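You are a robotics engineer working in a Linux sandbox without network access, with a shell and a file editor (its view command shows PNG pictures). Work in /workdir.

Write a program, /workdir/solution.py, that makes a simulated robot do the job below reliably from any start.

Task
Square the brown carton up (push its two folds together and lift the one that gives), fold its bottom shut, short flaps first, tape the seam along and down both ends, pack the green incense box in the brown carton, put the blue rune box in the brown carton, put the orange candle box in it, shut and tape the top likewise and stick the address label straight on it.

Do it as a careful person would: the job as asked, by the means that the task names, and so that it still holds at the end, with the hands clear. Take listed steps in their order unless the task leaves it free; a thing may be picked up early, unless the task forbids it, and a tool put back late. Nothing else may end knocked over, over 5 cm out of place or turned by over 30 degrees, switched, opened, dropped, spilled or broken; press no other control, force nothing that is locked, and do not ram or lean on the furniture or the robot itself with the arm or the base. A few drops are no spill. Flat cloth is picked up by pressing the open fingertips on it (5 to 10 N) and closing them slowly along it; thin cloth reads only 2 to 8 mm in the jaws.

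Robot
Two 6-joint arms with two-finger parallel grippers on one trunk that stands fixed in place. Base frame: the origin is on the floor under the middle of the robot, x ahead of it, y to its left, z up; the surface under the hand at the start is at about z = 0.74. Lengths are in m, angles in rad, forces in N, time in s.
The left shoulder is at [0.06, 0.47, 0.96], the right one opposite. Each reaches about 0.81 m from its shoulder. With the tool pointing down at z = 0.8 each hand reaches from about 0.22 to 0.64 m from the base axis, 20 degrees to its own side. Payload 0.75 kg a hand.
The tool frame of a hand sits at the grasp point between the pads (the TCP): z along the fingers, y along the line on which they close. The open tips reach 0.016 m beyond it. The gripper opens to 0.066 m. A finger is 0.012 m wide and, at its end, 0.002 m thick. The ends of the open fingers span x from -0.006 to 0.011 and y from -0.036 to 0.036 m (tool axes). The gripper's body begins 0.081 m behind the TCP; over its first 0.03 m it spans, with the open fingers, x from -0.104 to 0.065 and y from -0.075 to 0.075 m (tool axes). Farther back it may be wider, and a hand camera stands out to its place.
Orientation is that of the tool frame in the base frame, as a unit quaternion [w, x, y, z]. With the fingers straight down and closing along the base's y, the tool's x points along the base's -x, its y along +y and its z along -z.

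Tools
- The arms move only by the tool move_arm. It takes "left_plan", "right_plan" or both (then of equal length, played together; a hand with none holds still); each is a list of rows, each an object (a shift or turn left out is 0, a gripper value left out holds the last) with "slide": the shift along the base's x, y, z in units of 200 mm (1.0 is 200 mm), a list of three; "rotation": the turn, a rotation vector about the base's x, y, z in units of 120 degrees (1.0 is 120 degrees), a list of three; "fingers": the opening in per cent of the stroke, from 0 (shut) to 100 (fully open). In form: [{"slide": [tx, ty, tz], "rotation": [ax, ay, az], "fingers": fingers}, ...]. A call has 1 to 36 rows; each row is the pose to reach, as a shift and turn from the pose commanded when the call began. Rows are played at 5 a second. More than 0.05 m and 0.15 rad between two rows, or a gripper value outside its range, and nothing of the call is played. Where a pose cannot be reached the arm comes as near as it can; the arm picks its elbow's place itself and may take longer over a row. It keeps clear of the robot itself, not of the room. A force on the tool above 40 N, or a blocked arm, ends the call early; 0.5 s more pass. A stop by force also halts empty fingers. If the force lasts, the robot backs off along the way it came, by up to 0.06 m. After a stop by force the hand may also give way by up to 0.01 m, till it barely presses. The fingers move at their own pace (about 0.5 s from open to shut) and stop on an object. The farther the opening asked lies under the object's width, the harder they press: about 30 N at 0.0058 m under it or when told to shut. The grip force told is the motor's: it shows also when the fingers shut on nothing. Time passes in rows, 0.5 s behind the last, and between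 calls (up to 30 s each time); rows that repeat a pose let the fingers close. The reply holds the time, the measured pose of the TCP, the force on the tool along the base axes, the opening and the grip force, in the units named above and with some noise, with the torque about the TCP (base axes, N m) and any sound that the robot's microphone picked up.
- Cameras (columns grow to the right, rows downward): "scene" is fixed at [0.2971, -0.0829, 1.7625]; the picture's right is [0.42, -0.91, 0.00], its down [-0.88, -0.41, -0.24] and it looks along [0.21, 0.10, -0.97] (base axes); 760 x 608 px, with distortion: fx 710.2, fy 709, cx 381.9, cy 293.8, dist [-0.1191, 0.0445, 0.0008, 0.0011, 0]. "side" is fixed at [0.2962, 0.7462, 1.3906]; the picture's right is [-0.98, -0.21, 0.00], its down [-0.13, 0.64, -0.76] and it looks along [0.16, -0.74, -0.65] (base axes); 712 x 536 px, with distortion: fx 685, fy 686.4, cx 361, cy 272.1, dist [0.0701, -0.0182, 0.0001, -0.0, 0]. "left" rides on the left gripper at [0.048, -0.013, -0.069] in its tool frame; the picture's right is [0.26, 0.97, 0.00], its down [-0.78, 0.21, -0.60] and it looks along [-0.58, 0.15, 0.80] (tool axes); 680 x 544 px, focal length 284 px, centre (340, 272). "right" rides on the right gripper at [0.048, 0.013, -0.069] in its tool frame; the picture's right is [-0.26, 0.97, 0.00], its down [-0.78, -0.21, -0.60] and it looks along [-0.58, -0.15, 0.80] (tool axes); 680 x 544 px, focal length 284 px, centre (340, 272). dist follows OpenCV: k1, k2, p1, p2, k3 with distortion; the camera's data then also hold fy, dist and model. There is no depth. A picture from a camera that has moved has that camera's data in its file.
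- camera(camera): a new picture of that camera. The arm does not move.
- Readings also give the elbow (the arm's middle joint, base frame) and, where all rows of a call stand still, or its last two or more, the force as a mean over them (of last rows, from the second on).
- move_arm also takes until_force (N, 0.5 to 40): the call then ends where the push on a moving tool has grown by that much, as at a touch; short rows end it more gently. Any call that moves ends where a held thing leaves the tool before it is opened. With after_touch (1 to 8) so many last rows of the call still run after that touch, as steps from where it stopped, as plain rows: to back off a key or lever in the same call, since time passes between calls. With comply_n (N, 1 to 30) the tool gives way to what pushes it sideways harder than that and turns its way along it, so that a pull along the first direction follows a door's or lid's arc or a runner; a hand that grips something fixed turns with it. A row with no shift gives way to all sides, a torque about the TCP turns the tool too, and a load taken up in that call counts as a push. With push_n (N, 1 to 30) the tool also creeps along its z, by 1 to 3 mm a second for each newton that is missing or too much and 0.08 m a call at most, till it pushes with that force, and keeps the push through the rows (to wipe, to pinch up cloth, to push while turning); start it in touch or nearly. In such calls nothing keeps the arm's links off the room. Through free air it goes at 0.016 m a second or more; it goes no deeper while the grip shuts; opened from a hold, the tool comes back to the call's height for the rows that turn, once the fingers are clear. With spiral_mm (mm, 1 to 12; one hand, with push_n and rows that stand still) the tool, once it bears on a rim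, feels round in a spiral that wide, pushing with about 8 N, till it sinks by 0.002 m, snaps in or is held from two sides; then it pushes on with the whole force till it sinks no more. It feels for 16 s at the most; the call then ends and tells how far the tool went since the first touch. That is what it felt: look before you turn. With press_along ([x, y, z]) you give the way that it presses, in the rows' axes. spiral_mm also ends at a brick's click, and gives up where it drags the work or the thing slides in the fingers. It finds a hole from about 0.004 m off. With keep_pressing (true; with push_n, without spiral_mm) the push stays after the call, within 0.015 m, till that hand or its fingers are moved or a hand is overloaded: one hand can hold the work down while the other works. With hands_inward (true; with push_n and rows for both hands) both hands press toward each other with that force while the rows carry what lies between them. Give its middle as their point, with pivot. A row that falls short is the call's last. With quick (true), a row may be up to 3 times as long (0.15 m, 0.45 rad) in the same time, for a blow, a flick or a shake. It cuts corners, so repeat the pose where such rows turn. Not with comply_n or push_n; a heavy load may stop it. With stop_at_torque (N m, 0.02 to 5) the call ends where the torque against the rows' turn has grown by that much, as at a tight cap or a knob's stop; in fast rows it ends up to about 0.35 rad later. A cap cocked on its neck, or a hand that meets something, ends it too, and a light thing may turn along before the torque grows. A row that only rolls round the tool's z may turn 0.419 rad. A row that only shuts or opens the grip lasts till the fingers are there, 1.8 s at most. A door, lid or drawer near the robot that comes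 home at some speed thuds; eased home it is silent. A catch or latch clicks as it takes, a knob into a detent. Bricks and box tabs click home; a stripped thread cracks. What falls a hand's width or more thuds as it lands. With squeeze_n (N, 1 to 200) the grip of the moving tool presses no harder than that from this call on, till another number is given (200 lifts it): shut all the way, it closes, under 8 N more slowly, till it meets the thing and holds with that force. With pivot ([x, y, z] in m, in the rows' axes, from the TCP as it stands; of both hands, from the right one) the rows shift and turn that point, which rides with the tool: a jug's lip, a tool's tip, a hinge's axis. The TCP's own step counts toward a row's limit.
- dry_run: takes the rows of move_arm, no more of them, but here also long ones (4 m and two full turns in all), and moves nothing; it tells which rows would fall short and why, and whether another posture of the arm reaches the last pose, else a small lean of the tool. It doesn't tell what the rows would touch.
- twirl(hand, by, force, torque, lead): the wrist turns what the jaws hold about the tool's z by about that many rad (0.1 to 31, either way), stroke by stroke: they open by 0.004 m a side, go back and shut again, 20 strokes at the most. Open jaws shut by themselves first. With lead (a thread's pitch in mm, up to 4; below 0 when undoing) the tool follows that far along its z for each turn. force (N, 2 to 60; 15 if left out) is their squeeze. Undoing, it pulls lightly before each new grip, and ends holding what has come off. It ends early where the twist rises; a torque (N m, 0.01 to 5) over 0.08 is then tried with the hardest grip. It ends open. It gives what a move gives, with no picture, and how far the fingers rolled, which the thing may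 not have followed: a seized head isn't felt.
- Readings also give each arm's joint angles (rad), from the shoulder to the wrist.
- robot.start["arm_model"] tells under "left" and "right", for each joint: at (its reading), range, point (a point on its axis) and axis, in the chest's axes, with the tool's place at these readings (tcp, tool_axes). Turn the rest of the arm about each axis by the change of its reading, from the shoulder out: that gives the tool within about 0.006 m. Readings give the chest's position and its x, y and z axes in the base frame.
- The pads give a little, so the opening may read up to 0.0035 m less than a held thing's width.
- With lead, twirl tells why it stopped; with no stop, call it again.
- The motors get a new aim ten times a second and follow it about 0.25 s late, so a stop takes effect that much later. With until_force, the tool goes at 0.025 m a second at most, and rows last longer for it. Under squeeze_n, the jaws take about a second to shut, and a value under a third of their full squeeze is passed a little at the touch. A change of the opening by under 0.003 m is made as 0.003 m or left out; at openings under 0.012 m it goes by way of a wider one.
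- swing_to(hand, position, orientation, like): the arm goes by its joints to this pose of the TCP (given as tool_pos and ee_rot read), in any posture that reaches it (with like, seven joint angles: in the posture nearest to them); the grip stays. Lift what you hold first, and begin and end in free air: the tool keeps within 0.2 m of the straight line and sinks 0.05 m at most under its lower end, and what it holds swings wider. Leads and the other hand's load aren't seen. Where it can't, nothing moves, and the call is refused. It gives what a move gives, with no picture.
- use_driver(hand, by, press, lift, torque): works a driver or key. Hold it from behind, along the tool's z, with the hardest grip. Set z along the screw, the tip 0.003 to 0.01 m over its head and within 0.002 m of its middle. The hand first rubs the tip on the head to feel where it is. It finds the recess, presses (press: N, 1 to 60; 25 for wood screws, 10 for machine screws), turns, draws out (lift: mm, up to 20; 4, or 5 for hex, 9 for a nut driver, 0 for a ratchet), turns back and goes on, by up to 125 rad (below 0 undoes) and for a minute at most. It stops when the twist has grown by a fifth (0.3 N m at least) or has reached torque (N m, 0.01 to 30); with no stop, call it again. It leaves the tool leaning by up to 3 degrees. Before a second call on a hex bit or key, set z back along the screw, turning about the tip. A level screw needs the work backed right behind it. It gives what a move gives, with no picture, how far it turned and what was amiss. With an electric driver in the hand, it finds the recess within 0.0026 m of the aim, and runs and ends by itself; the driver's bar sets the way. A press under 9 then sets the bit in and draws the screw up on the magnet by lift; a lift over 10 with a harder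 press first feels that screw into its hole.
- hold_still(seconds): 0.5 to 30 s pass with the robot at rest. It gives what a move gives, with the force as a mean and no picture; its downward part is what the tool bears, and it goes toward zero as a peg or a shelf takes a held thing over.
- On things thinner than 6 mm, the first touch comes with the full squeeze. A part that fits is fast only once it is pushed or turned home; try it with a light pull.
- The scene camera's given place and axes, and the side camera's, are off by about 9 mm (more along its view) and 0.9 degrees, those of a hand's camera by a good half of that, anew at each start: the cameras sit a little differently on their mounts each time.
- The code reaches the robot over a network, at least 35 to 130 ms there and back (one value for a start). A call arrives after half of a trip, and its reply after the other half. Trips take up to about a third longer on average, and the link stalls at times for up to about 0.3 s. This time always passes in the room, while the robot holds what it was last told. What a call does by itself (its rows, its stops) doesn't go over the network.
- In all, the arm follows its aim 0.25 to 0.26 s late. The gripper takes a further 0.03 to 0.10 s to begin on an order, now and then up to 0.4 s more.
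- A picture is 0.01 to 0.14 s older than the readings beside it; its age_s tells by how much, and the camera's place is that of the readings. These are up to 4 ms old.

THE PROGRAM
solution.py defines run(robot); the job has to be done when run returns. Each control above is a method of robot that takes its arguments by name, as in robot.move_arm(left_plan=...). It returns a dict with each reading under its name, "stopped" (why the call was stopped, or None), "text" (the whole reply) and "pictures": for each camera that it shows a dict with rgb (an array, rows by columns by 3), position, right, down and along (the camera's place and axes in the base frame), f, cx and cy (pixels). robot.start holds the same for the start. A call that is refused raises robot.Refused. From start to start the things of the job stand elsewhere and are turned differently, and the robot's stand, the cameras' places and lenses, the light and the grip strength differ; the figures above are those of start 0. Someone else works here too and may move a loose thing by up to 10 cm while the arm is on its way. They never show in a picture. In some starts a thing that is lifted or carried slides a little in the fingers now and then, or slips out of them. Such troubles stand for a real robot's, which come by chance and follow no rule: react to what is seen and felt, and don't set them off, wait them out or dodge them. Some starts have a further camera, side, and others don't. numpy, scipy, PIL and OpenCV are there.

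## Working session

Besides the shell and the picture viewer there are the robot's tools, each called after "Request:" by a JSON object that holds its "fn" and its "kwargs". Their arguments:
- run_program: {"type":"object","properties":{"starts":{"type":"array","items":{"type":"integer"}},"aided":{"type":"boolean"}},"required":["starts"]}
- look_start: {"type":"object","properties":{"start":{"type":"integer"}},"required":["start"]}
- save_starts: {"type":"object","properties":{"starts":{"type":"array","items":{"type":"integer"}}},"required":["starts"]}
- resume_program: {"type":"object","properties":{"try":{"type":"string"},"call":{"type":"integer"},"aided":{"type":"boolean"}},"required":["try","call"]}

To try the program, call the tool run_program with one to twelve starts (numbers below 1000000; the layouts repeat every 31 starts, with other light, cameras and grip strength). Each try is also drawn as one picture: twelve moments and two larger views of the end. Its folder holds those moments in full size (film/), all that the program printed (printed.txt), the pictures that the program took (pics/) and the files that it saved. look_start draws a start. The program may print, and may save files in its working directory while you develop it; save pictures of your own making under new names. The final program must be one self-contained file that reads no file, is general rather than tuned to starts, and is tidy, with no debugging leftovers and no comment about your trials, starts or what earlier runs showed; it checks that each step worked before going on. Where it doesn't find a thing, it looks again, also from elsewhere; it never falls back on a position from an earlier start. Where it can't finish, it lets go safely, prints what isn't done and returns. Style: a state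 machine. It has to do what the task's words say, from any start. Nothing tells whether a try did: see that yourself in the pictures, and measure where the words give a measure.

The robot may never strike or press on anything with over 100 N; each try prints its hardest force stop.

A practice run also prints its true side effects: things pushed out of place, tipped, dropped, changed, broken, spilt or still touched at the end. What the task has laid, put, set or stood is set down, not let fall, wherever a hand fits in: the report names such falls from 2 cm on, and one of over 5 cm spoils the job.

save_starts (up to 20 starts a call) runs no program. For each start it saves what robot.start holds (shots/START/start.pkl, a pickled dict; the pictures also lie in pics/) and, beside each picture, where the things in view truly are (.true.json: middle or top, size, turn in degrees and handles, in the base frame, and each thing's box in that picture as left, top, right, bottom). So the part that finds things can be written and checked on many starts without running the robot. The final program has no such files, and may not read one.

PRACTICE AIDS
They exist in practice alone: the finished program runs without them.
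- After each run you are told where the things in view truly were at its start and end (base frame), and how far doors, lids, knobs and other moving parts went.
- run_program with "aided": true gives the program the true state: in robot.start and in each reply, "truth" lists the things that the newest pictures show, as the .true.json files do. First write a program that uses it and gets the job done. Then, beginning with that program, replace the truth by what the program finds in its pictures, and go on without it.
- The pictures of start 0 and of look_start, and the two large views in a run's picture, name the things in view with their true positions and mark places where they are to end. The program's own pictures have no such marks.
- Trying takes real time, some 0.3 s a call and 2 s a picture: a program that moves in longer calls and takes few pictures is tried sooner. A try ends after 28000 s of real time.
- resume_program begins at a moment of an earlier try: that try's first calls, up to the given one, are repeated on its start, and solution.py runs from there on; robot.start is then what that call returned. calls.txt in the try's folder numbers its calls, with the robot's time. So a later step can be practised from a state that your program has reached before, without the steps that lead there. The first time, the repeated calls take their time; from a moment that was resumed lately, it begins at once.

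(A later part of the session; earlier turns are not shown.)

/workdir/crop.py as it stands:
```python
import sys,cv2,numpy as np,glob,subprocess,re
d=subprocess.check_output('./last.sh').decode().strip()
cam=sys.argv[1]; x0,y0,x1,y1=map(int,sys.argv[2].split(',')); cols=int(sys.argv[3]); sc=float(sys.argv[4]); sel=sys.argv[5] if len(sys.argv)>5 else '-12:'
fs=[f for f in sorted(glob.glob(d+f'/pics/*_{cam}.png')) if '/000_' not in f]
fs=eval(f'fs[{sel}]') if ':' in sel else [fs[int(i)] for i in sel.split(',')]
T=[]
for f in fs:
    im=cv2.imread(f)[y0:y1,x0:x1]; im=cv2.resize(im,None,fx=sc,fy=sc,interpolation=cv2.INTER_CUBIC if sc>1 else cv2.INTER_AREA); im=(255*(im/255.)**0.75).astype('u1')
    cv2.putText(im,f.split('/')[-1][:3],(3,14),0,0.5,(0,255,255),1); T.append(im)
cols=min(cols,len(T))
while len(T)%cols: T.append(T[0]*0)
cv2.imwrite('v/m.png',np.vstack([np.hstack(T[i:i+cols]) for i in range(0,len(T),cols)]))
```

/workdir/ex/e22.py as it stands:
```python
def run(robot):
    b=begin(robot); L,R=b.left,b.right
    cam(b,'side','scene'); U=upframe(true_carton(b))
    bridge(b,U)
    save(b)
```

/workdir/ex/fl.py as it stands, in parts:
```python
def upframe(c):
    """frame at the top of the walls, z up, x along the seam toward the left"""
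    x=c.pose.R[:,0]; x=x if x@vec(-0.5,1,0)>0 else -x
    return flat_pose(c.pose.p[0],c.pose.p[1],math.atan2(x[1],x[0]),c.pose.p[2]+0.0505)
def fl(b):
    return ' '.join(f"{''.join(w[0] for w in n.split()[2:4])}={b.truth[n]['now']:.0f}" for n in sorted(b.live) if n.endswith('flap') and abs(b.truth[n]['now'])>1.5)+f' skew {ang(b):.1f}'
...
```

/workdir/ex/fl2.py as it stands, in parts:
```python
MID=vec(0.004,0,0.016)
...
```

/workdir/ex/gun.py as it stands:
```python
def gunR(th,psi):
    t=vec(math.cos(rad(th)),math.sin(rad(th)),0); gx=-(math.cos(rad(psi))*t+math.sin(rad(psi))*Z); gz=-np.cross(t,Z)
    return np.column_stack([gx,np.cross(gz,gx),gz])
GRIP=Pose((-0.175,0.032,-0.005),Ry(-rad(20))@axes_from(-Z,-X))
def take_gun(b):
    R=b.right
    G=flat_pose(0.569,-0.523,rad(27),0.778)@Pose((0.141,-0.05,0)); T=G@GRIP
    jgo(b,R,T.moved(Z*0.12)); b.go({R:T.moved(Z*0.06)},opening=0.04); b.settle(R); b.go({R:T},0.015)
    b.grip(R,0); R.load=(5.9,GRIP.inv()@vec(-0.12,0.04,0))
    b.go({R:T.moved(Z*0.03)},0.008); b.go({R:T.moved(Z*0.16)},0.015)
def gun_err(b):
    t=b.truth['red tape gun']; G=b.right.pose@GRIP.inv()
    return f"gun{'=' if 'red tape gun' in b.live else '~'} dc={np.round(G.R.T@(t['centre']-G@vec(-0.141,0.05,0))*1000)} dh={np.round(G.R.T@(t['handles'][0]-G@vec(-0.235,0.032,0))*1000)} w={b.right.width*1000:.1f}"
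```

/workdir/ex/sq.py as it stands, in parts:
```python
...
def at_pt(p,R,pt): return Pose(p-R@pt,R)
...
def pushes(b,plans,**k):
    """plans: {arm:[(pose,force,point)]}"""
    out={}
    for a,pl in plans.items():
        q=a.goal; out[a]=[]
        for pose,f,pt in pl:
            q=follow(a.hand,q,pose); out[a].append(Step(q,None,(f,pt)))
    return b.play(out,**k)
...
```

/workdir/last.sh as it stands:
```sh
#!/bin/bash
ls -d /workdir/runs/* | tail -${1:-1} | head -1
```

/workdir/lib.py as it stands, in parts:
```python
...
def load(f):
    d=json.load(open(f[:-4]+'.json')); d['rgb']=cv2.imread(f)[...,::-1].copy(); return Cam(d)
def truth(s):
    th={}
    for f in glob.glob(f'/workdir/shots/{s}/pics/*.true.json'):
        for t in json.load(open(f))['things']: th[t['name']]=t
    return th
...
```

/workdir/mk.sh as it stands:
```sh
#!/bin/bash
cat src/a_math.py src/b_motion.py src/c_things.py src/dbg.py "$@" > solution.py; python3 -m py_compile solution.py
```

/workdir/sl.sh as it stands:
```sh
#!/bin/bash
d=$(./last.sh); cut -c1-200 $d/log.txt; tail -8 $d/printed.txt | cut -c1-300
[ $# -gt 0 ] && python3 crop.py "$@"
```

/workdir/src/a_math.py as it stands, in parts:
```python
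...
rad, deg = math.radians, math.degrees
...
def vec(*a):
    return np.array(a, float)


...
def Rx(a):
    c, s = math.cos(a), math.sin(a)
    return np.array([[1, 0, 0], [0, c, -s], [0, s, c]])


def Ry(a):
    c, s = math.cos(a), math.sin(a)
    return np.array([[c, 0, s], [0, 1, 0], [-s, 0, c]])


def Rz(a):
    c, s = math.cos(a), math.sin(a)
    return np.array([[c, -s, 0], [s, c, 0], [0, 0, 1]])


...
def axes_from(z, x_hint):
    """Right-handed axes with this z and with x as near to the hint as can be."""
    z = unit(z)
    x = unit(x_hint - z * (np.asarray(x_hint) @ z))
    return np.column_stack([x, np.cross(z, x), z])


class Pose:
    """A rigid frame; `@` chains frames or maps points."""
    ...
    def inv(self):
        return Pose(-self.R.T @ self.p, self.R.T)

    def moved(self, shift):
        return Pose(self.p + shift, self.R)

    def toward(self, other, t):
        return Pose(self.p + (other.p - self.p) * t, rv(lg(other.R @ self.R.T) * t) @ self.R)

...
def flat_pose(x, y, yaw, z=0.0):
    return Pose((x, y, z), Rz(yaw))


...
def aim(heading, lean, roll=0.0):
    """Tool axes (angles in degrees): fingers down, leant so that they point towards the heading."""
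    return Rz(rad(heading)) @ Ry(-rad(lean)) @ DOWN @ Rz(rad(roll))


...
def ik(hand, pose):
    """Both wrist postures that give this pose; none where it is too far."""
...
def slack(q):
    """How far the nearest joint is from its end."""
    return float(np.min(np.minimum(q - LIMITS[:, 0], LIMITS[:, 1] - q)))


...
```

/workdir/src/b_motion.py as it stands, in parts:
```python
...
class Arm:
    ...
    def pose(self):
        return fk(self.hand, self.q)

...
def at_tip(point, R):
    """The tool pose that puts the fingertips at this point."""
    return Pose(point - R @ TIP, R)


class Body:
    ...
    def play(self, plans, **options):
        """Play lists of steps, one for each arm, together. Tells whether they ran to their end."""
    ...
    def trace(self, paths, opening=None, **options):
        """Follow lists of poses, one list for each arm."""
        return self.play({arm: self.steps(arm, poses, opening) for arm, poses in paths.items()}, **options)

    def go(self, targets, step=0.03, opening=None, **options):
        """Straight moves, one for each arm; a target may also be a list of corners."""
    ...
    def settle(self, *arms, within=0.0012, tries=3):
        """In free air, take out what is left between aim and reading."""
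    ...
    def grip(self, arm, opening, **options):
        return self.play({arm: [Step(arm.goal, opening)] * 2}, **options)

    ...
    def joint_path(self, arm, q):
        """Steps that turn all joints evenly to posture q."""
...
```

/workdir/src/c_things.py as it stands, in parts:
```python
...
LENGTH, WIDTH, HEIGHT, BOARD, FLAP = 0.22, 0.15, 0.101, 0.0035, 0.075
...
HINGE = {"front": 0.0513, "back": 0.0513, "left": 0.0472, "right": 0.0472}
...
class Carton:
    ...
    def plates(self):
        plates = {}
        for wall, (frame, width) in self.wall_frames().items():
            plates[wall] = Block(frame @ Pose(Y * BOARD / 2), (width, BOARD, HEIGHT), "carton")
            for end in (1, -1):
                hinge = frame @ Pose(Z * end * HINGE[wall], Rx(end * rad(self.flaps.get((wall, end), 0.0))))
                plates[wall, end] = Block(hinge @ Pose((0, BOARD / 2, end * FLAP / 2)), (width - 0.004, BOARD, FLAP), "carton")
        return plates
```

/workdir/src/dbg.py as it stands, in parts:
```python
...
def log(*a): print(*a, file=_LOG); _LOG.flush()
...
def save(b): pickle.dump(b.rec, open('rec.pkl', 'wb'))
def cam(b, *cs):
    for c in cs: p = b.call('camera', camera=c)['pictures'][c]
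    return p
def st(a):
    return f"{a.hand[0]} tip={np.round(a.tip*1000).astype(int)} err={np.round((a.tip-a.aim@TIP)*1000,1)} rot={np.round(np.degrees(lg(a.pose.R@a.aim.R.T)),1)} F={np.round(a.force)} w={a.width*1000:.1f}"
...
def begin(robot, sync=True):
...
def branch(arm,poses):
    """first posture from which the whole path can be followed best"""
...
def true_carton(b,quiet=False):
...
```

View /workdir/v/m.png

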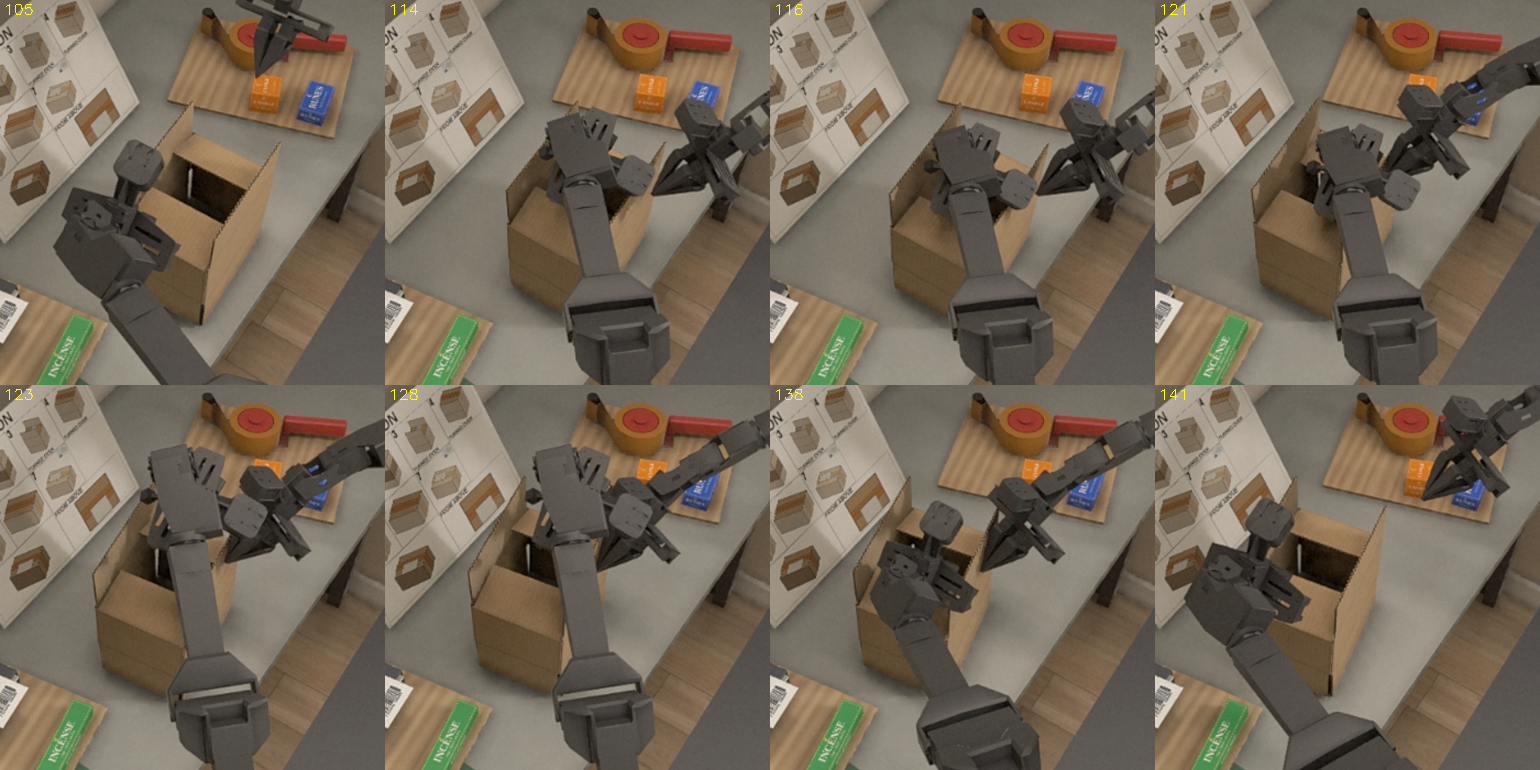

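```bash
cd /workdir && python3 - <<'E'
s=open('src/c_things.py').read()
s=s.replace("hinge = frame @ Pose(Z * end * HINGE[wall], Rx(","hinge = frame @ Pose(Z * end * HINGE[wall] + Y * BOARD / 2, Rx(").replace("hinge @ Pose((0, BOARD / 2, end * FLAP / 2))","hinge @ Pose(Z * end * FLAP / 2)")
open('src/c_things.py','w').write(s)
E
cat > ex/fl3.py <<'E'
def bridge(b,U,rest=73):
    L,R=b.left,b.right; A=(L,R)
    FAR=vec(0.003,0.0345,0.016)
    def r_(n): log(n,fl(b)); log('    ',st(L)); log('    ',st(R)); true_carton(b)
    def w(x,z,lam,F=0): return at_pt(U@vec(x,-0.008,z),U.R@aim(180,lam,90),FAR),-Z*F,vec(0,0,0.016)
    def lf(s,f,x,F=0.0,r=0.058,a=R):
        t=rad(f); p=vec(x,s*(0.07675-r*math.sin(t)+0.00175*math.cos(t)),0.0008+r*math.cos(t)+0.00175*math.sin(t)); n=vec(0,-s*math.cos(t),-math.sin(t))
        Rt=aim(175,48) if a is L else aim(-25,50)
        return at_pt(U@p,U.R@Rt,MID),U.R@n*F,MID
    def pin(f,back=0,V=0):
        F=U@Pose((0,0.07675,0.0008),Rx(rad(f))); T=F@Pose((-0.085,0,0.05),aim(0,60))
        return T.moved(-T.R[:,2]*back),-Z*V,T.inv()@(F@vec(-0.06,0,0))
    q=branch(L,[w(-0.055,0.09,25)[0],w(-0.05,0,20)[0]]); st_=b.joint_path(L,q); st_[0].opening=0.066; b.play({L:st_})
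    q=branch(R,[pin(0,0.06)[0],pin(0)[0],pin(65)[0]]); st_=b.joint_path(R,q); st_[0].opening=0.04; b.play({R:st_})
    b.settle(R); b.go({R:pin(0)[0]},0.015); b.grip(R,0); pushes(b,{R:[pin(0,0,4)]}); r_('pinched')
    b.go({L:w(-0.055,0.03,25)[0]}); b.settle(L); cam(b,'side')
    pushes(b,{L:[w(-0.055+0.002*u,0.03-0.04*u,25-3*u,2*u) for u in np.linspace(0,1,7)[1:]]}); r_('held'); cam(b,'side'); f0=0
    for e in(15,30,50):
        pushes(b,{R:[pin(f,0,5) for f in np.linspace(f0,e,int((e-f0)/6)+2)[1:]]}); r_('at %d'%e); f0=e
    cam(b,'side')
    b.go({L:[w(-0.051,0.03,22)[0].moved(-U.R@Y*0.008),w(-0.03,0.13,22)[0].moved(-U.R@Y*0.01)]},0.012); r_('out'); cam(b,'side')
    pushes(b,{R:[pin(f,0,5) for f in (55,60,65)]}); r_('at 65')
    b.go({L:w(0.1,0.15,30)[0]})
    q=branch(L,[lf(-1,-20,0.02,a=L)[0].moved(Z*0.035),lf(-1,0,0.02,a=L)[0],lf(-1,90,0.02,a=L)[0]]); st_=b.joint_path(L,q); st_[0].opening=0; b.play({L:st_}); f0=-20
    b.go({L:lf(-1,-20,0.0,a=L)[0]})
    for e in(20,50,90,105):
        pushes(b,{L:[lf(-1,f,0.0+0.02*f/100,np.interp(f,[-5,5,90],[0,1,4]),a=L) for f in np.linspace(f0,e,int((e-f0)/6)+2)[1:]]}); r_('at %d'%e); f0=e
    cam(b,'side')
    pushes(b,{R:[pin(f,0,2) for f in (55,45,38)]}); b.grip(R,0.02); b.go({R:[pin(38,0.07)[0],pin(38,0.07)[0].moved(Z*0.04+U.R@Y*0.03)]}); r_('let go')
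    b.go({R:lf(1,15,-0.025)[0]},opening=0.0); f0=15
    for e in(60,90,105):
        pushes(b,{R:[lf(1,f,-0.025,np.interp(f,[30,40,90],[0,1,4])) for f in np.linspace(f0,e,int((e-f0)/6)+2)[1:]]}); r_('at %d'%e); f0=e
    cam(b,'side')
    pushes(b,{L:[lf(-1,f,0.02,a=L) for f in np.linspace(100,30,9)],R:[lf(1,f,-0.025) for f in np.linspace(100,30,9)]}); r_('rest')
    b.go({a:a.aim.moved(Z*0.05+U.R@X*a.side*0.1) for a in A}); cam(b,'side','scene'); true_carton(b)
E
./mk.sh ex/sq.py ex/fl.py ex/fl2.py ex/fl3.py ex/e22.py
```

```text
(no output)
```

Request:
{"fn": "resume_program", "kwargs": {"try": "037_start6", "call": 80, "aided": true}}

```text
start 6: the program ran to its end; ended at 162 s after 43 calls; force stops 0; side effects: none; picture: runs/040_start6/film.png
truly, at the start (base frame, m): brown carton middle [0.465, 0.035, 0.742], turned -90.0 degrees; green incense box middle [0.488, 0.293, 0.762], turned -78.0 degrees; brown carton inside top [0.42, 0.035, 0.818], turned -90.0 degrees; blue rune box middle [0.417, -0.432, 0.765], turned -78.0 degrees; orange candle box middle [0.508, -0.388, 0.774], turned -67.0 degrees; address label middle [0.622, 0.315, 0.824], turned -81.0 degrees; brown carton back bottom flap middle [0.376, -0.115, 0.751], turned to 0.0 degrees (shut 90.0, open 0.0); brown carton left bottom flap middle [0.38, 0.07, 0.748], turned to 0.0 degrees (shut 90.0, open 0.0); brown carton front bottom flap middle [0.376, 0.035, 0.742], turned to 0.0 degrees (shut 90.0, open 0.0); brown carton back wall middle [0.465, -0.115, 0.751], turned to 178.0 degrees (shut 90.0, open 0.0); brown carton left wall middle [0.465, 0.07, 0.748], turned to 2.0 degrees (shut 90.0, open 0.0); brown carton left top flap middle [0.55, 0.07, 0.748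], turned to 0.0 degrees (shut 90.0, open 0.0); brown carton back top flap middle [0.554, -0.115, 0.751], turned to 0.0 degrees (shut 90.0, open 0.0); brown carton front top flap middle [0.554, 0.035, 0.742], turned to 0.0 degrees (shut 90.0, open 0.0); order board middle [0.587, 0.309, 0.744], turned -81.0 degrees
truly, at the end (base frame, m): brown carton middle [0.346, 0.002, 0.866], turned -84.0 degrees; green incense box middle [0.488, 0.293, 0.762], turned -78.0 degrees; brown carton inside top [0.423, 0.01, 0.911], turned -84.0 degrees; blue rune box middle [0.417, -0.432, 0.765], turned -78.0 degrees; orange candle box middle [0.508, -0.388, 0.774], turned -67.0 degrees; address label middle [0.622, 0.315, 0.824], turned -81.0 degrees; brown carton left bottom flap middle [0.415, 0.084, 0.915], turned to 87.3 degrees (shut 90.0, open 0.0); brown carton right bottom flap middle [0.43, -0.063, 0.915], turned to 87.0 degrees (shut 90.0, open 0.0); brown carton back bottom flap middle [0.469, 0.016, 0.941], turned to 52.1 degrees (shut 90.0, open 0.0); brown carton front bottom flap middle [0.374, 0.005, 0.943], turned to 48.1 degrees (shut 90.0, open 0.0); brown carton left wall middle [0.411, 0.122, 0.866], turned to 90.1 degrees (shut 90.0, open 0.0); brown carton right wall middle [0.435, -0.101, 0.866], turned to 90.1 degrees (shut 90.0, open 0.0); brown carton back wall middle [0.499, 0.019, 0.866], turned to 89.9 degrees (shut 90.0, open 0.0); brown carton left top flap middle [0.411, 0.122, 0.782], turned to 0.0 degrees (shut 90.0, open 0.0); brown carton right top flap middle [0.434, -0.101, 0.782], turned to -0.0 degrees (shut 90.0, open 0.0); brown carton back top flap middle [0.498, 0.019, 0.778], turned to 1.6 degrees (shut 90.0, open 0.0)
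truly, parts that move: brown carton back bottom flap turns from 90 (shut) to 0 (open) degrees: 0 at the start, -1.4 to 90.3 on the way, 52.1 at the end; brown carton left bottom flap turns from 90 (shut) to 0 (open) degrees: 0 at the start, 0 to 96.4 on the way, 87.3 at the end; brown carton front bottom flap turns from 90 (shut) to 0 (open) degrees: 0 at the start, -1.5 to 90.3 on the way, 48.1 at the end; brown carton back wall turns from 90 (shut) to 0 (open) degrees: 178 at the start, 88.6 to 178 on the way, 89.9 at the end; brown carton left wall turns from 90 (shut) to 0 (open) degrees: 2 at the start, 2 to 91.4 on the way, 90.1 at the end; brown carton left top flap turns from 90 (shut) to 0 (open) degrees: 0 at the start, 0 to 0 on the way, 0 at the end; brown carton back top flap turns from 90 (shut) to 0 (open) degrees: 0 at the start, 0 to 5.5 on the way, 1.6 at the end; brown carton front top flap turns from 90 (shut) to 0 (open) degrees: 0 at the start, -1.8 to 3.6 on the way, 0.7 at the end
```

```bash
cd /workdir && ./sl.sh side 230,80,580,430 4 1.1 -8:
```

```text
#4 TC [428.   1. 866.] head 93.2 z [ 0.  0. -1.] skew 87.3 rms 0.5 lb=72 rb=74
left branch slack 0.44 err 0.0000 [  47.   43.   37.   16.   80. -129.] [  48.   45.   49.   13.   70. -131.]
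right branch slack 0.51 err 0.0000 [  27.    6.  115.   73.   56. -109.] [ 26.  41.  83.  77.  87. -56.]
pinched lb=72 rb=74 skew 87.3
     l tip=[434 -23 993] err=[-2.3 -0.8  0.6] rot=[ 0.2 -0.3 -0.1] F=[-9.  9. -2.] w=65.9
     r tip=[356 -74 957] err=[ 0.4  1.  -0.2] rot=[-0.1 -0.5  0.1] F=[-6. -4.  5.] w=2.2
#9 TC [431.   1. 866.] head 93.2 z [ 0. -0. -1.] skew 87.3 rms 0.6 lb=72 rb=74
held lb=94 rb=98 skew 88.8
     l tip=[439 -21 893] err=[ 2.3 -2.  -1. ] rot=[-0.1 -0.2  0.1] F=[ 2. -1.  4.] w=65.9
     r tip=[356 -74 957] err=[ 0.4  1.3 -0.2] rot=[-0.  -0.5  0.2] F=[-4. -3.  5.] w=2.2
#15 TC [430.   4. 866.] head 93.3 z [ 0. -0. -1.] skew 88.8 rms 1.1 lb=94 rb=98
at 15 fb=13 lb=95 rb=99 skew 88.8
     l tip=[439 -21 892] err=[ 2.1 -2.  -1.8] rot=[-0.1 -0.2  0.1] F=[ 2. -1.  5.] w=65.9
     r tip=[364 -74 956] err=[-1.2  0.8  0.1] rot=[-0.1 -0.9  0.7] F=[-7. -2.  3.] w=2.4
#17 TC [430.   4. 866.] head 93.4 z [-0. -0. -1.] skew 88.8 rms 1.0 fb=13 lb=95 rb=99
at 30 fb=28 lb=95 rb=99 skew 88.8
     l tip=[439 -21 892] err=[ 2.  -1.8 -2.1] rot=[ 0.  -0.2  0.1] F=[ 2. -2.  4.] w=65.8
     r tip=[374 -74 952] err=[-1.4  0.6  0. ] rot=[-0.4 -1.   0.8] F=[-6. -2.  5.] w=2.6
#18 TC [430.   4. 866.] head 93.3 z [-0.  0. -1.] skew 88.8 rms 1.1 fb=28 lb=95 rb=99
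at 50 fb=46 lb=96 rb=102 skew 88.7
     l tip=[440 -20 890] err=[ 3.3 -0.4 -4.1] rot=[ 0.2 -0.1  0.4] F=[ 3. -3.  4.] w=65.8
     r tip=[383 -72 945] err=[-2.5  1.1  1.4] rot=[ 0.  -1.4  1. ] F=[-9. -4.  6.] w=2.7
#19 TC [430.   4. 866.] head 93.3 z [ 0.  0. -1.] skew 88.7 rms 0.7 fb=46 lb=96 rb=102
out fb=48 lb=88 rb=86 skew 88.8
     l tip=[ 446    4 1031] err=[ 0.9  0.2 -3.1] rot=[0.  0.3 0.2] F=[-7.  6. -3.] w=65.9
     r tip=[385 -73 944] err=[-1.2  1.   0.5] rot=[-0.1 -0.9  0.7] F=[-5. -2.  4.] w=2.4
#21 TC [430.   5. 866.] head 93.3 z [-0.  0. -1.] skew 88.8 rms 0.7 fb=48 lb=88 rb=86
at 65 fb=63 lb=88 rb=87 skew 88.8
     l tip=[ 446    4 1031] err=[ 1.   0.2 -3.2] rot=[-0.   0.4  0.3] F=[ 0. -0.  2.] w=65.9
     r tip=[390 -72 935] err=[-1.   1.   0.1] rot=[-0.2 -1.   0.6] F=[-8. -4.  6.] w=2.4
#23 TC [430.   5. 866.] head 93.2 z [-0. -0. -1.] skew 88.8 rms 0.8 fb=63 lb=88 rb=87
left branch slack 0.46 err 0.0001 [ 31.  44.  43.  43.  71. -67.] [ 37.  32.  81.  53.  49. -85.]
at 20 bb=14 fb=65 ft=2 lb=89 rb=88 skew 88.8
     l tip=[498  14 975] err=[11.5  6.9  0.7] rot=[-0.2 -0.6  1.2] F=[16. -7.  3.] w=0.0
     r tip=[387 -70 934] err=[-4.2  3.  -0.7] rot=[-0.2 -0.7  1.4] F=[-6. -2.  4.] w=2.4
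#27 TC [423.   8. 866.] head 95.7 z [ 0.  0. -1.] skew 88.8 rms 0.9 bb=14 fb=65 lb=89 rb=88 ft=2
at 50 bb=34 fb=65 ft=3 lb=88 rb=88 skew 90.3
     l tip=[473  17 966] err=[12.   4.6  8.3] rot=[-0.7 -0.9  1.3] F=[14. -6.  5.] w=0.0
     r tip=[387 -70 934] err=[-4.7  3.5 -0.8] rot=[-0.1 -0.7  1.5] F=[-6. -2.  5.] w=2.4
#28 TC [421.  10. 866.] head 96.2 z [ 0.  0. -1.] skew 90.3 rms 0.7 bb=34 fb=65 lb=88 rb=88 ft=3
at 90 bb=75 fb=65 ft=3 lb=89 rb=88 skew 90.6
     l tip=[458  19 934] err=[12.1 -0.5 13.7] rot=[-1.4 -1.4  1.3] F=[ 5. -2. 13.] w=0.0
     r tip=[387 -70 934] err=[-4.6  3.4 -0.9] rot=[-0.2 -0.5  1.5] F=[-6. -1.  5.] w=2.4
#29 TC [421.  11. 866.] head 96.2 z [ 0.  0. -1.] skew 90.6 rms 1.0 bb=75 fb=65 lb=89 rb=88 ft=3
at 105 bb=75 fb=65 ft=3 lb=89 rb=88 skew 90.6
     l tip=[471  28 930] err=[24.3  5.8 25. ] rot=[-2.4 -2.4  2.6] F=[ 8. -1. 18.] w=0.0
     r tip=[387 -70 933] err=[-4.6  3.5 -1. ] rot=[-0.2 -0.5  1.5] F=[-4. -2.  4.] w=2.4
#30 TC [421.  11. 866.] head 96.2 z [ 0.  0. -1.] skew 90.6 rms 1.0 bb=75 fb=65 lb=89 rb=88 ft=3
let go bb=90 fb=47 ft=4 lb=90 rb=90 skew 91.4
     l tip=[457  20 923] err=[ 9.5 -2.4 17.2] rot=[-1.8 -0.9  1.3] F=[ 1. -2. 16.] w=0.0
     r tip=[ 373 -135 1015] err=[-2.3  0.1 -1.1] rot=[0.  0.1 0.3] F=[ 7.  3. -1.] w=20.3
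#34 TC [420.  10. 866.] head 95.9 z [ 0. -0. -1.] skew 91.4 rms 0.8 bb=90 fb=47 lb=90 rb=90 ft=4
at 60 bb=90 bt=6 fb=61 ft=-2 lb=90 rb=90 skew 91.4
     l tip=[457  20 922] err=[ 9.5 -2.2 17. ] rot=[-1.8 -1.2  1.1] F=[ 1. -1. 14.] w=0.0
     r tip=[405 -24 953] err=[2.5 0.3 3.9] rot=[ 0.4 -0.3 -0. ] F=[-4. -4.  5.] w=0.0
#36 TC [427.  11. 866.] head 95.8 z [-0. -0. -1.] skew 91.4 rms 1.0 bb=90 fb=61 lb=90 rb=90 bt=6
at 90 bb=90 bt=5 fb=90 lb=90 rb=90 skew 91.3
     l tip=[457  20 922] err=[ 9.6 -2.1 17. ] rot=[-1.8 -1.2  1.1] F=[ 1. -2. 17.] w=0.0
     r tip=[412 -24 924] err=[0.8 0.2 3.3] rot=[ 0.4 -0.6 -0. ] F=[0. 2. 8.] w=0.0
#37 TC [426.  11. 866.] head 95.7 z [ 0.  0. -1.] skew 91.4 rms 1.0 bb=90 fb=90 lb=90 rb=90 bt=5
at 105 bb=90 bt=5 fb=90 lb=90 rb=90 skew 91.3
     l tip=[457  20 922] err=[ 9.6 -2.1 16.9] rot=[-1.8 -1.2  1.1] F=[ 0. -1. 15.] w=0.0
     r tip=[415 -20 924] err=[ 5.1  3.7 18.3] rot=[ 1.8 -1.1 -0.4] F=[ 1.  0. 15.] w=0.0
#38 TC [426.  11. 866.] head 95.8 z [-0.  0. -1.] skew 91.3 rms 1.0 bb=90 fb=90 lb=90 rb=90 bt=5
rest bb=52 bt=2 fb=48 lb=87 rb=87 skew 90.1
     l tip=[477  23 967] err=[ 0.8  0.2 -2.3] rot=[ 0.1  0.2 -0. ] F=[-10.   6.  -2.] w=0.0
     r tip=[380 -26 970] err=[-0.2 -0.2 -0.2] rot=[ 0.  -0.1  0. ] F=[ 6.  6. -3.] w=0.0
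#40 TC [423.  11. 866.] head 96.1 z [ 0.  0. -1.] skew 90.1 rms 0.6 bb=52 fb=48 lb=87 rb=87
#43 TC [423.  11. 866.] head 96.1 z [ 0.  0. -1.] skew 90.1 rms 0.6 bb=52 fb=48 lb=87 rb=87
```

View /workdir/v/m.png

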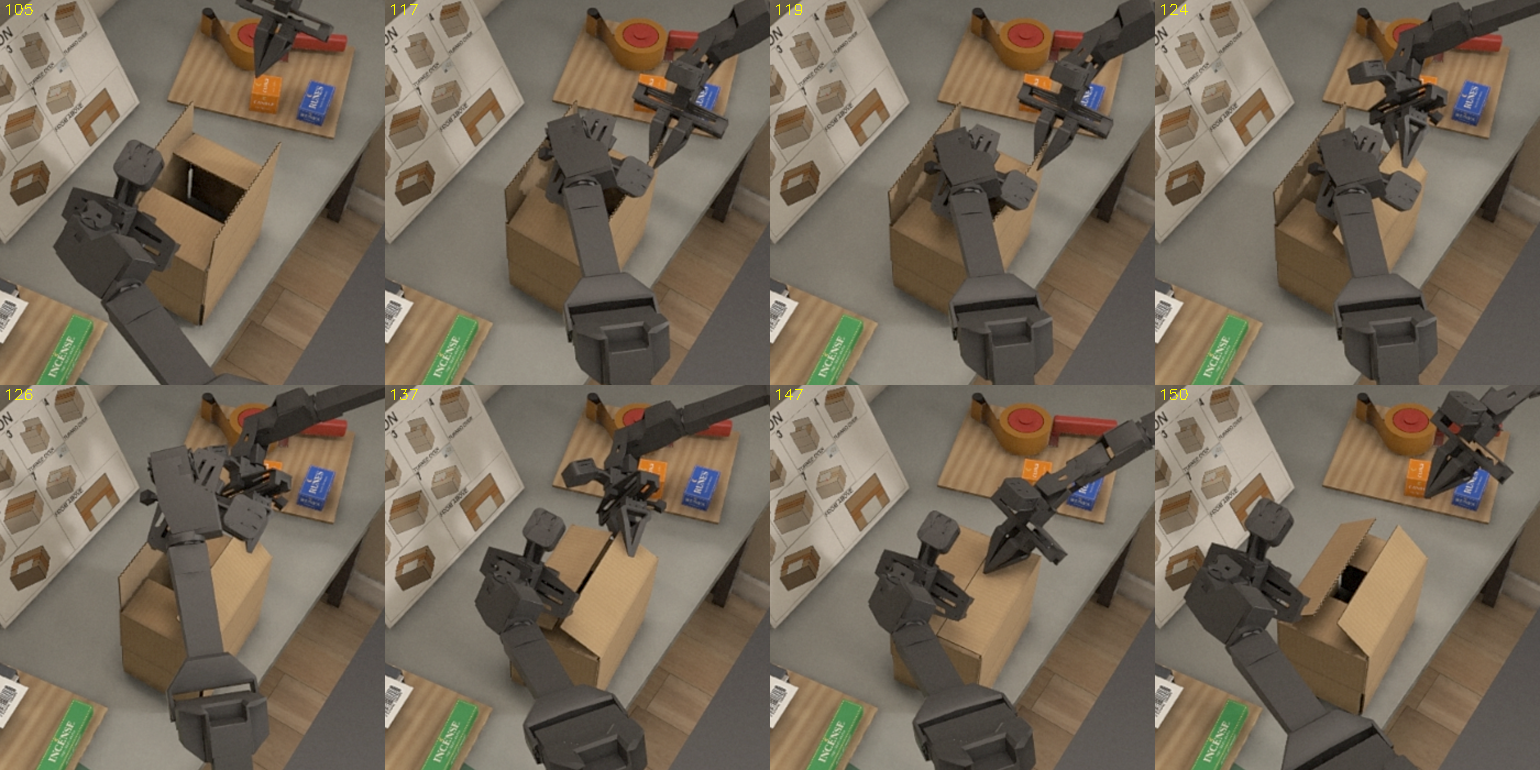

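```bash
cd /workdir && cat > an8.py <<'E'
exec(open('src/a_math.py').read()); exec(open('ex/gun.py').read())
import sys
def grip(beta,gx=-0.175): return Pose((gx,0.032,-0.005),Ry(-rad(beta))@axes_from(-Z,-X))
def path(xc,yc,t,top,G,psi=(95,80,25,45)):
    d=vec(math.cos(rad(t)),math.sin(rad(t)),0); c=vec(xc,yc,top); h=0.1135+0.0125
    pts=[(-h,-0.055,psi[0]),(-h,0,psi[0]),(-0.11,0.0125,psi[0]),(0,0.0125,psi[1]),(0.11,0.0125,psi[2]+5),(h,0,psi[2]),(h,-0.055,psi[2]),(h+0.01,-0.055,psi[3])]
    P=[]
    for a,b in zip(pts,pts[1:]):
        n=max(1,int(max(math.hypot(a[0]-b[0],a[1]-b[1])/0.01,abs(a[2]-b[2])/4)))
        for u in np.arange(n)/n:
            s,z,p=np.array(a)*(1-u)+np.array(b)*u; P.append(Pose(c+d*s+Z*z,gunR(t,p))@G)
    return P
def score(P):
    best=None
    Q=[ik('right',p) for p in P]
    if not all(Q): return None
    for k in(0,1):
        q=Q[0][k]; qs=[q]
        for c in Q[1:]:
            c=[x+np.r_[0,0,0,np.round((q-x)[3]/2/np.pi)*2*np.pi,0,np.round((q-x)[5]/2/np.pi)*2*np.pi] for x in c]
            q=min(c,key=lambda x:np.abs(x-q).sum()); qs.append(q)
        qs=np.array(qs); s=min(slack(q) for q in qs); v=np.abs(np.diff(qs,axis=0)).max()
        if best is None or min(s,0.2)-v>min(best[0],0.2)-best[1]: best=(s,v,qs)
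    return best
if __name__=='__main__':
  for beta in(0,20,35,45):
    G=grip(beta)
    for top in(0.92,0.846):
      print('beta',beta,'top',top)
      for xc,yc in((0.38,0),(0.44,0),(0.38,-0.06),(0.44,-0.06),(0.5,-0.06)):
        row=[]
        for t in range(110,201,10):
            r=score(path(xc,yc,t,top,G))
            row.append('   far  ' if r is None else f'{deg(r[0]):4.0f}/{deg(r[1]):3.0f}')
        print(xc,f'{yc:5.2f}',' '.join(row))
E
python3 an8.py
```

```text
beta 0 top 0.92
0.38  0.00    far      far    -81/  8  -67/ 10  -52/ 11  -34/ 10  -14/ 10    6/  9    far      far  
0.44  0.00    far      far    -79/  9  -61/ 11  -42/ 11  -22/ 10   -1/  9    far      far      far  
0.38 -0.06    0/ 12    1/  7  -74/  9  -62/ 11  -48/ 11  -32/ 10  -13/ 10    9/  9   14/  8    far  
0.44 -0.06    far    -82/  8  -69/ 10  -54/ 11  -37/ 10  -18/ 10    2/  9    far      far      far  
0.5 -0.06    far    -82/  9  -65/ 11  -46/ 11  -26/ 10   -5/  9    far      far      far      far  
beta 0 top 0.846
0.38  0.00    far      far    -75/  7  -61/  8  -46/  8  -30/  8  -13/  8    5/  8    far      far  
0.44  0.00    far      far    -72/  8  -54/  8  -37/  8  -19/  8   -1/  8    far      far      far  
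0.38 -0.06  -10/ 12   -0/  7  -68/  8  -56/  8  -43/  8  -28/  8  -11/  8    8/  8    8/  8    far  
0.44 -0.06    far    -76/  7  -63/  8  -48/  8  -33/  8  -16/  8    2/  8    3/  8    far      far  
0.5 -0.06    far    -75/  8  -57/  8  -40/  8  -23/  8   -5/  8    far      far      far      far  
beta 20 top 0.92
0.38  0.00    far      far      far    -67/ 26  -71/ 50  -84/ 76  -60/ 71    far      far      far  
0.44  0.00    far      far      far    -59/ 17  -73/ 40   29/ 42    far      far      far      far  
0.38 -0.06    far      far    -79/ 54  -73/ 44  -80/ 86   45/ 50  -58/ 45  -38/ 27    far      far  
0.44 -0.06    far      far    -69/ 31  -71/ 43   42/ 85  -63/ 68  -43/ 32    far      far      far  
0.5 -0.06    far      far    -59/ 18  -71/ 38  -86/ 70    far      far      far      far      far  
beta 20 top 0.846
0.38  0.00    far      far      far    -92/ 20  -81/ 36  -67/ 30  -50/ 22  -31/ 16    far      far  
0.44  0.00    far      far      far    -89/ 32  -75/ 46  -58/ 29  -39/ 20    far      far      far  
0.38 -0.06    far      far    -96/ 16  -87/ 17  -77/ 30  -64/ 24  -49/ 19  -30/ 15   -5/ 12    far  
0.44 -0.06    far      far    -93/ 19  -82/ 31  -69/ 29  -54/ 22  -35/ 17    far      far      far  
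0.5 -0.06    far      far    -91/ 30  -78/ 48  -62/ 30  -43/ 21    far      far      far      far  
beta 35 top 0.92
0.38  0.00    far      far      far    -40/ 11  -50/ 12  -58/ 13  -68/ 19    far      far      far  
0.44  0.00    far      far      far    -37/  9  -48/ 11    far      far      far      far      far  
0.38 -0.06    far      far      far    -52/ 11  -59/ 14  -65/ 17  -74/ 24    far      far      far  
0.44 -0.06    far      far    -41/ 16  -50/ 12  -58/ 14  -67/ 18    far      far      far      far  
0.5 -0.06    far      far      far    -47/ 11  -57/ 13    far      far      far      far      far  
beta 35 top 0.846
0.38  0.00    far      far      far    -54/  9  -62/ 19  -73/ 25  -85/ 44    far      far      far  
0.44  0.00    far      far      far    -48/ 12  -61/ 17  -74/ 25    far      far      far      far  
0.38 -0.06    far      far    -63/ 13  -63/ 13  -72/ 27  -82/ 38  -92/ 85  -62/ 83    far      far  
0.44 -0.06    far      far    -56/ 10  -62/ 18  -72/ 25  -84/ 40   14/ 25    far      far      far  
0.5 -0.06    far      far    -48/ 11  -59/ 17  -72/ 23    far      far      far      far      far  
beta 45 top 0.92
0.38  0.00    far      far      far      far    -39/  8  -47/  9    far      far      far      far  
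0.44  0.00    far      far      far      far    -36/  9    far      far      far      far      far  
0.38 -0.06    far      far      far    -42/  8  -48/  9  -55/ 11  -63/ 13    far      far      far  
0.44 -0.06    far      far      far    -39/  8  -47/  9    far      far      far      far      far  
0.5 -0.06    far      far      far    -35/  8    far      far      far      far      far      far  
beta 45 top 0.846
0.38  0.00    far      far      far      far    -49/ 11  -58/ 12  -69/ 16    far      far      far  
0.44  0.00    far      far      far      far    -47/ 10    far      far      far      far      far  
0.38 -0.06    far      far      far    -52/ 10  -60/ 13  -67/ 15  -77/ 21    far      far      far  
0.44 -0.06    far      far      far    -50/ 11  -58/ 12  -68/ 16    far      far      far      far  
0.5 -0.06    far      far      far    -46/ 10  -56/ 12    far      far      far      far      far  
```

```bash
cd /workdir && cat > an10.py <<'E'
exec(open('an8.py').read().split("if __name__")[0])
for beta,t in((0,140),(20,140),(35,140),(-20,125)):
  for flip in(0,1):
    G=grip(beta)@Pose(R=Rz(math.pi*flip)); P=path(0.42,-0.04,t,0.92,G); r=score(P)
    print(beta,t,'flip',flip,None if r is None else (round(deg(r[0])),round(deg(r[1]))))
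    if r: print(np.degrees(r[2][::7]).round().astype(int).T)
E
python3 an10.py
```

```text
0 140 flip 0 (-59, 11)
[[  25   27   41   60   80   87]
 [  21   14    9    9   21   34]
 [ 106  103  109  109  100   93]
 [ 142  136  161  201  228  230]
 [  44   35   29   30   42   51]
 [  34   43   12  -41  -92 -103]]
0 140 flip 1 (33, 11)
[[  25   27   41   60   80   87]
 [  21   14    9    9   21   34]
 [ 106  103  109  109  100   93]
 [ -38  -44  -19   21   48   50]
 [ -44  -35  -29  -30  -42  -51]
 [  34   43   12  -41  -92 -103]]
20 140 flip 0 (-67, 28)
[[ 25  27  42  64  85  91]
 [ 17  12   6   8  24  39]
 [ 98  92  98  98  85  77]
 [ 95  71  46 -79 -91 -96]
 [ 25  25   8  21  49  59]
 [ 80 107 127 241 232 230]]
20 140 flip 1 (29, 28)
[[  25   27   42   64   85   91]
 [  17   12    6    8   24   39]
 [  98   92   98   98   85   77]
 [  95   71   46  -79  -91  -96]
 [  25   25    8   21   49   59]
 [-100  -73  -53   61   52   50]]
35 140 flip 0 (-47, 11)
[[ 26  28  43  65  87  93]
 [ 18  15   9  11  31  47]
 [ 86  78  85  84  69  58]
 [ 46  34   6 -43 -71 -80]
 [ 32  40  31  39  64  73]
 [128 143 167 207 213 213]]
35 140 flip 1 (21, 11)
[[ 26  28  43  65  87  93]
 [ 18  15   9  11  31  47]
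 [ 86  78  85  84  69  58]
 [ 46  34   6 -43 -71 -80]
 [ 32  40  31  39  64  73]
 [-52 -37 -13  27  33  33]]
-20 125 flip 0 (-43, 6)
[[ 32  34  48  62  75  80]
 [ 24  15  15  20  33  45]
 [119 117 114 106  89  78]
 [178 181 192 202 212 216]
 [ 73  61  61  57  49  49]
 [  6   5 -15 -42 -81 -96]]
-20 125 flip 1 (22, 6)
[[ 32  34  48  62  75  80]
 [ 24  15  15  20  33  45]
 [119 117 114 106  89  78]
 [ -2   1  12  22  32  36]
 [-73 -61 -61 -57 -49 -49]
 [  6   5 -15 -42 -81 -96]]
```

```bash
cd /workdir && cat > an10.py <<'E'
exec(open('an8.py').read().split("if __name__")[0])
print('t        ',' '.join(f'{t:8d}' for t in range(90,181,10)))
for beta in(-35,-20,-10,0):
    G=grip(beta)@Pose(R=Rz(math.pi))
    for top in(0.92,0.846):
      print('beta',beta,'top',top)
      for xc,yc in((0.38,0),(0.44,0),(0.38,-0.06),(0.44,-0.06),(0.5,-0.06)):
        row=[]
        for t in range(90,181,10):
            r=score(path(xc,yc,t,top,G))
            row.append('   far  ' if r is None else f'{deg(r[0]):4.0f}/{deg(r[1]):3.0f}')
        print(xc,f'{yc:5.2f}',' '.join(row))
E
python3 an10.py; python3 - <<'E'
import json,glob
for s in range(31):
    T={}
    for f in glob.glob(f'/workdir/shots/{s}/pics/*.true.json'):
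        for t in json.load(open(f))['things']: T[t['name']]=t
    g=T.get('red tape gun'); c=T['brown carton']; 
    print(s,'carton',c['centre'][:2],c['yaw'],'gun',g and (g['centre'],g['yaw'],g['tilt']),'green',T.get('green incense box',{}).get('centre'),T.get('green incense box',{}).get('yaw'),'label',T.get('address label',{}).get('centre'),T.get('address label',{}).get('yaw'))
E
```

```text
t               90      100      110      120      130      140      150      160      170      180
beta -35 top 0.92
0.38  0.00    far      far      2/  7   10/  5   14/  4   18/  4   21/  4   21/  4   15/  5    5/  5
0.44  0.00    far      far     -5/  8    9/  5   17/  4   23/  4   19/  4   12/  4    1/  5    far  
0.38 -0.06   -5/ 10    4/  6    1/  5    5/  5    9/  5   13/  5   16/  5   18/  5   11/  5    5/  5
0.44 -0.06    far      3/  7    8/  5   12/  4   16/  4   20/  4   22/  4   17/  5    9/  5   -4/  7
0.5 -0.06    far     -9/ 12    8/  5   16/  4   23/  4   21/  4   14/  4    5/  5    far      far  
beta -35 top 0.846
0.38  0.00    far      far     -9/  7    0/  5    5/  5   10/  4   15/  4   11/  5    5/  5   -5/  5
0.44  0.00    far      far      far     -1/  5    7/  4   13/  4    9/  4    2/  5  -10/  5    far  
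0.38 -0.06    far     -4/  6  -10/  5   -5/  5   -0/  5    4/  5    8/  5    8/  5    3/  5   -1/  6
0.44 -0.06    far     -8/  6   -2/  5    3/  5    8/  5   13/  5   13/  5    7/  5   -1/  5    far  
0.5 -0.06    far      far     -2/  5    6/  4   12/  4   11/  4    4/  5   -6/  5    far      far  
beta -20 top 0.92
0.38  0.00    far      far      far     11/  7   20/  6   28/  5   34/  5   30/  6   22/  6   13/  6
0.44  0.00    far      far      far      8/  7   19/  6   27/  5   28/  5   20/  6   10/  6    far  
0.38 -0.06    far      1/  8   14/  7   22/  6   29/  6   31/  6   32/  6   31/  6   26/  6   19/  6
0.44 -0.06    far      far     11/  7   21/  6   28/  5   34/  5   32/  6   25/  6   17/  6    4/  7
0.5 -0.06    far      far      6/  8   18/  6   26/  5   30/  5   23/  5   13/  6    far      far  
beta -20 top 0.846
0.38  0.00    far      far      far      1/  7   11/  6   18/  5   23/  5   20/  5   13/  6    5/  6
0.44  0.00    far      far      far     -1/  7    9/  6   16/  5   19/  5   12/  5    2/  6    far  
0.38 -0.06    far    -11/  9    4/  6   12/  6   17/  5   21/  5   23/  5   20/  5   14/  6    9/  6
0.44 -0.06    far      far      2/  7   11/  6   18/  5   23/  5   22/  5   16/  5    8/  6   -5/  7
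0.5 -0.06    far      far     -4/  7    8/  6   16/  5   20/  5   14/  5    5/  6    far      far  
beta -10 top 0.92
0.38  0.00    far      far      far      6/  8   19/  7   28/  7   35/  7   34/  7   26/  7   16/  7
0.44  0.00    far      far      far      4/  8   18/  7   27/  7   33/  7   25/  7   14/  7    far  
0.38 -0.06    far      far     10/  7   21/  6   29/  7   36/  7   43/  7   38/  7   31/  7   23/  7
0.44 -0.06    far      far      7/  7   19/  7   28/  7   35/  7   36/  7   29/  7   20/  7    7/  8
0.5 -0.06    far      far      1/  9   16/  7   26/  7   34/  7   27/  7   17/  7    far      far  
beta -10 top 0.846
0.38  0.00    far      far      far     -3/  8   10/  6   18/  6   25/  6   25/  6   18/  6    9/  7
0.44  0.00    far      far      far     -6/  8    9/  6   18/  6   24/  6   17/  6    7/  6    far  
0.38 -0.06    far      far      1/  7   11/  6   19/  6   25/  6   30/  6   28/  6   20/  6   14/  7
0.44 -0.06    far      far     -2/  8   10/  6   18/  6   25/  6   27/  6   21/  6   13/  6    0/  7
0.5 -0.06    far      far    -10/  9    7/  7   16/  6   23/  6   19/  6   10/  6    far      far  
beta 0 top 0.92
0.38  0.00    far      far      far      far     16/  8   27/ 10   36/ 11   38/ 10   29/ 10   19/  9
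0.44  0.00    far      far      far      far     15/  9   27/ 11   35/ 11   28/ 10   16/  9    far  
0.38 -0.06    far      far      0/ 12   17/  7   27/  9   36/ 11   43/ 11   42/ 10   34/ 10   25/  9
0.44 -0.06    far      far      far     16/  8   27/ 10   36/ 11   40/ 10   32/ 10   23/  9    far  
0.5 -0.06    far      far      far     13/  9   25/ 11   34/ 11   30/ 10   20/  9    far      far  
beta 0 top 0.846
0.38  0.00    far      far      far      far      8/  7   18/  8   25/  8   30/  8   22/  8   13/  8
0.44  0.00    far      far      far      far      7/  8   17/  8   25/  8   21/  8   10/  8    far  
0.38 -0.06    far      far    -10/ 12    9/  7   18/  8   26/  8   32/  8   33/  8   27/  8   19/  8
0.44 -0.06    far      far      far      8/  7   18/  8   25/  8   31/  8   25/  8   16/  8    3/  8
0.5 -0.06    far      far      far      5/  8   16/  8   24/  8   23/  8   13/  8    far      far  
0 carton [0.465, 0.085] -90.0 gun None green [0.509, 0.244, 0.762] 0.0 label [0.516, 0.379, 0.824] -3.0
1 carton [0.417, 0.01] -81.0 gun ([0.516, -0.36, 0.778], -159.0, 0) green [0.516, 0.255, 0.762] -3.0 label [0.53, 0.389, 0.824] -6.0Traceback (most recent call last):
  File "<stdin>", line 6, in <module>
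KeyError: 'brown carton'
```

```bash
cd /workdir && cat > ex/gun.py <<'E'
def gunR(th,psi):
    t=vec(math.cos(rad(th)),math.sin(rad(th)),0); gx=-(math.cos(rad(psi))*t+math.sin(rad(psi))*Z); gz=-np.cross(t,Z)
    return np.column_stack([gx,np.cross(gz,gx),gz])
GRIP=Pose((-0.178,0.032,-0.007),Ry(rad(10))@axes_from(-Z,X))
GUN6=flat_pose(0.569,-0.523,rad(27),0.778)@Pose((0.141,-0.05,0))
def take_gun(b):
    R=b.right; T=GUN6@GRIP
    q=branch(R,[T.moved(Z*0.12),T]); b.play({R:b.joint_path(R,q)}); b.go({R:T.moved(Z*0.06)},opening=0.045); b.settle(R); b.go({R:T},0.015); log(st(R))
    b.grip(R,0); R.load=(5.9,GRIP.inv()@vec(-0.12,0.04,0))
    b.go({R:T.moved(Z*0.03)},0.008); b.go({R:T.moved(Z*0.2)},0.015)
def gun_err(b):
    t=b.truth['red tape gun']; G=b.right.pose@GRIP.inv()
    return f"gun{'=' if 'red tape gun' in b.live else '~'} dc={np.round(G.R.T@(t['centre']-G@vec(-0.141,0.05,0))*1000)} dh={np.round(G.R.T@(t['handles'][0]-G@vec(-0.235,0.032,0))*1000)} w={b.right.width*1000:.1f}"
def pin(U,f,back=0,V=0):
    F=U@Pose((0,0.07675,0.0008),Rx(rad(f))); T=F@Pose((-0.085,0,0.05),aim(0,60))
    return T.moved(-T.R[:,2]*back),-Z*V,T.inv()@(F@vec(-0.06,0,0))
E
cat > ex/e23.py <<'E'
def run(robot):
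    b=begin(robot); L,R=b.left,b.right
    cam(b,'side','scene'); U=upframe(true_carton(b)); U1=flat_pose(0.42,-0.04,rad(140),U.p[2])
    b.go({L:at_tip(vec(0.4,0.3,1.05),aim(-50,20))})
    q=branch(R,[pin(U,48,0.06)[0],pin(U,48)[0],pin(U1,48)[0],pin(U1,48,0.06)[0]]); st_=b.joint_path(R,q); st_[0].opening=0.025; b.play({R:st_})
    b.settle(R); b.go({R:pin(U,48)[0]},0.015); b.grip(R,0)
    b.trace({R:[pin(U.toward(U1,u).moved(Z*0.003),48)[0] for u in np.linspace(0,1,14)]+[pin(U1,48)[0]]}); b.settle(R); true_carton(b)
    b.grip(R,0.025); b.go({R:[pin(U1,48,0.07)[0],pin(U1,48,0.07)[0].moved(vec(-0.03,-0.1,0.05))]}); cam(b,'side','scene'); true_carton(b)
    take_gun(b); cam(b,'scene'); log(gun_err(b),st(R))
    U=upframe(b.tc)
    def G(x,z,psi): return Pose(U@vec(x,0,z),gunR(deg(U.yaw),psi))@GRIP
    q=branch(R,[G(-0.2,0.02,95),G(-0.126,-0.055,95),G(0,0.012,80),G(0.126,0,25),G(0.126,-0.055,25)])
    b.play({R:b.joint_path(R,q)}); b.settle(R); cam(b,'side','scene'); log(gun_err(b),st(R))
    save(b)
E
./mk.sh ex/sq.py ex/fl.py ex/gun.py ex/e23.py; tail -1 runs/040_start6/calls.txt
```

```text
123 162.2 s camera
```

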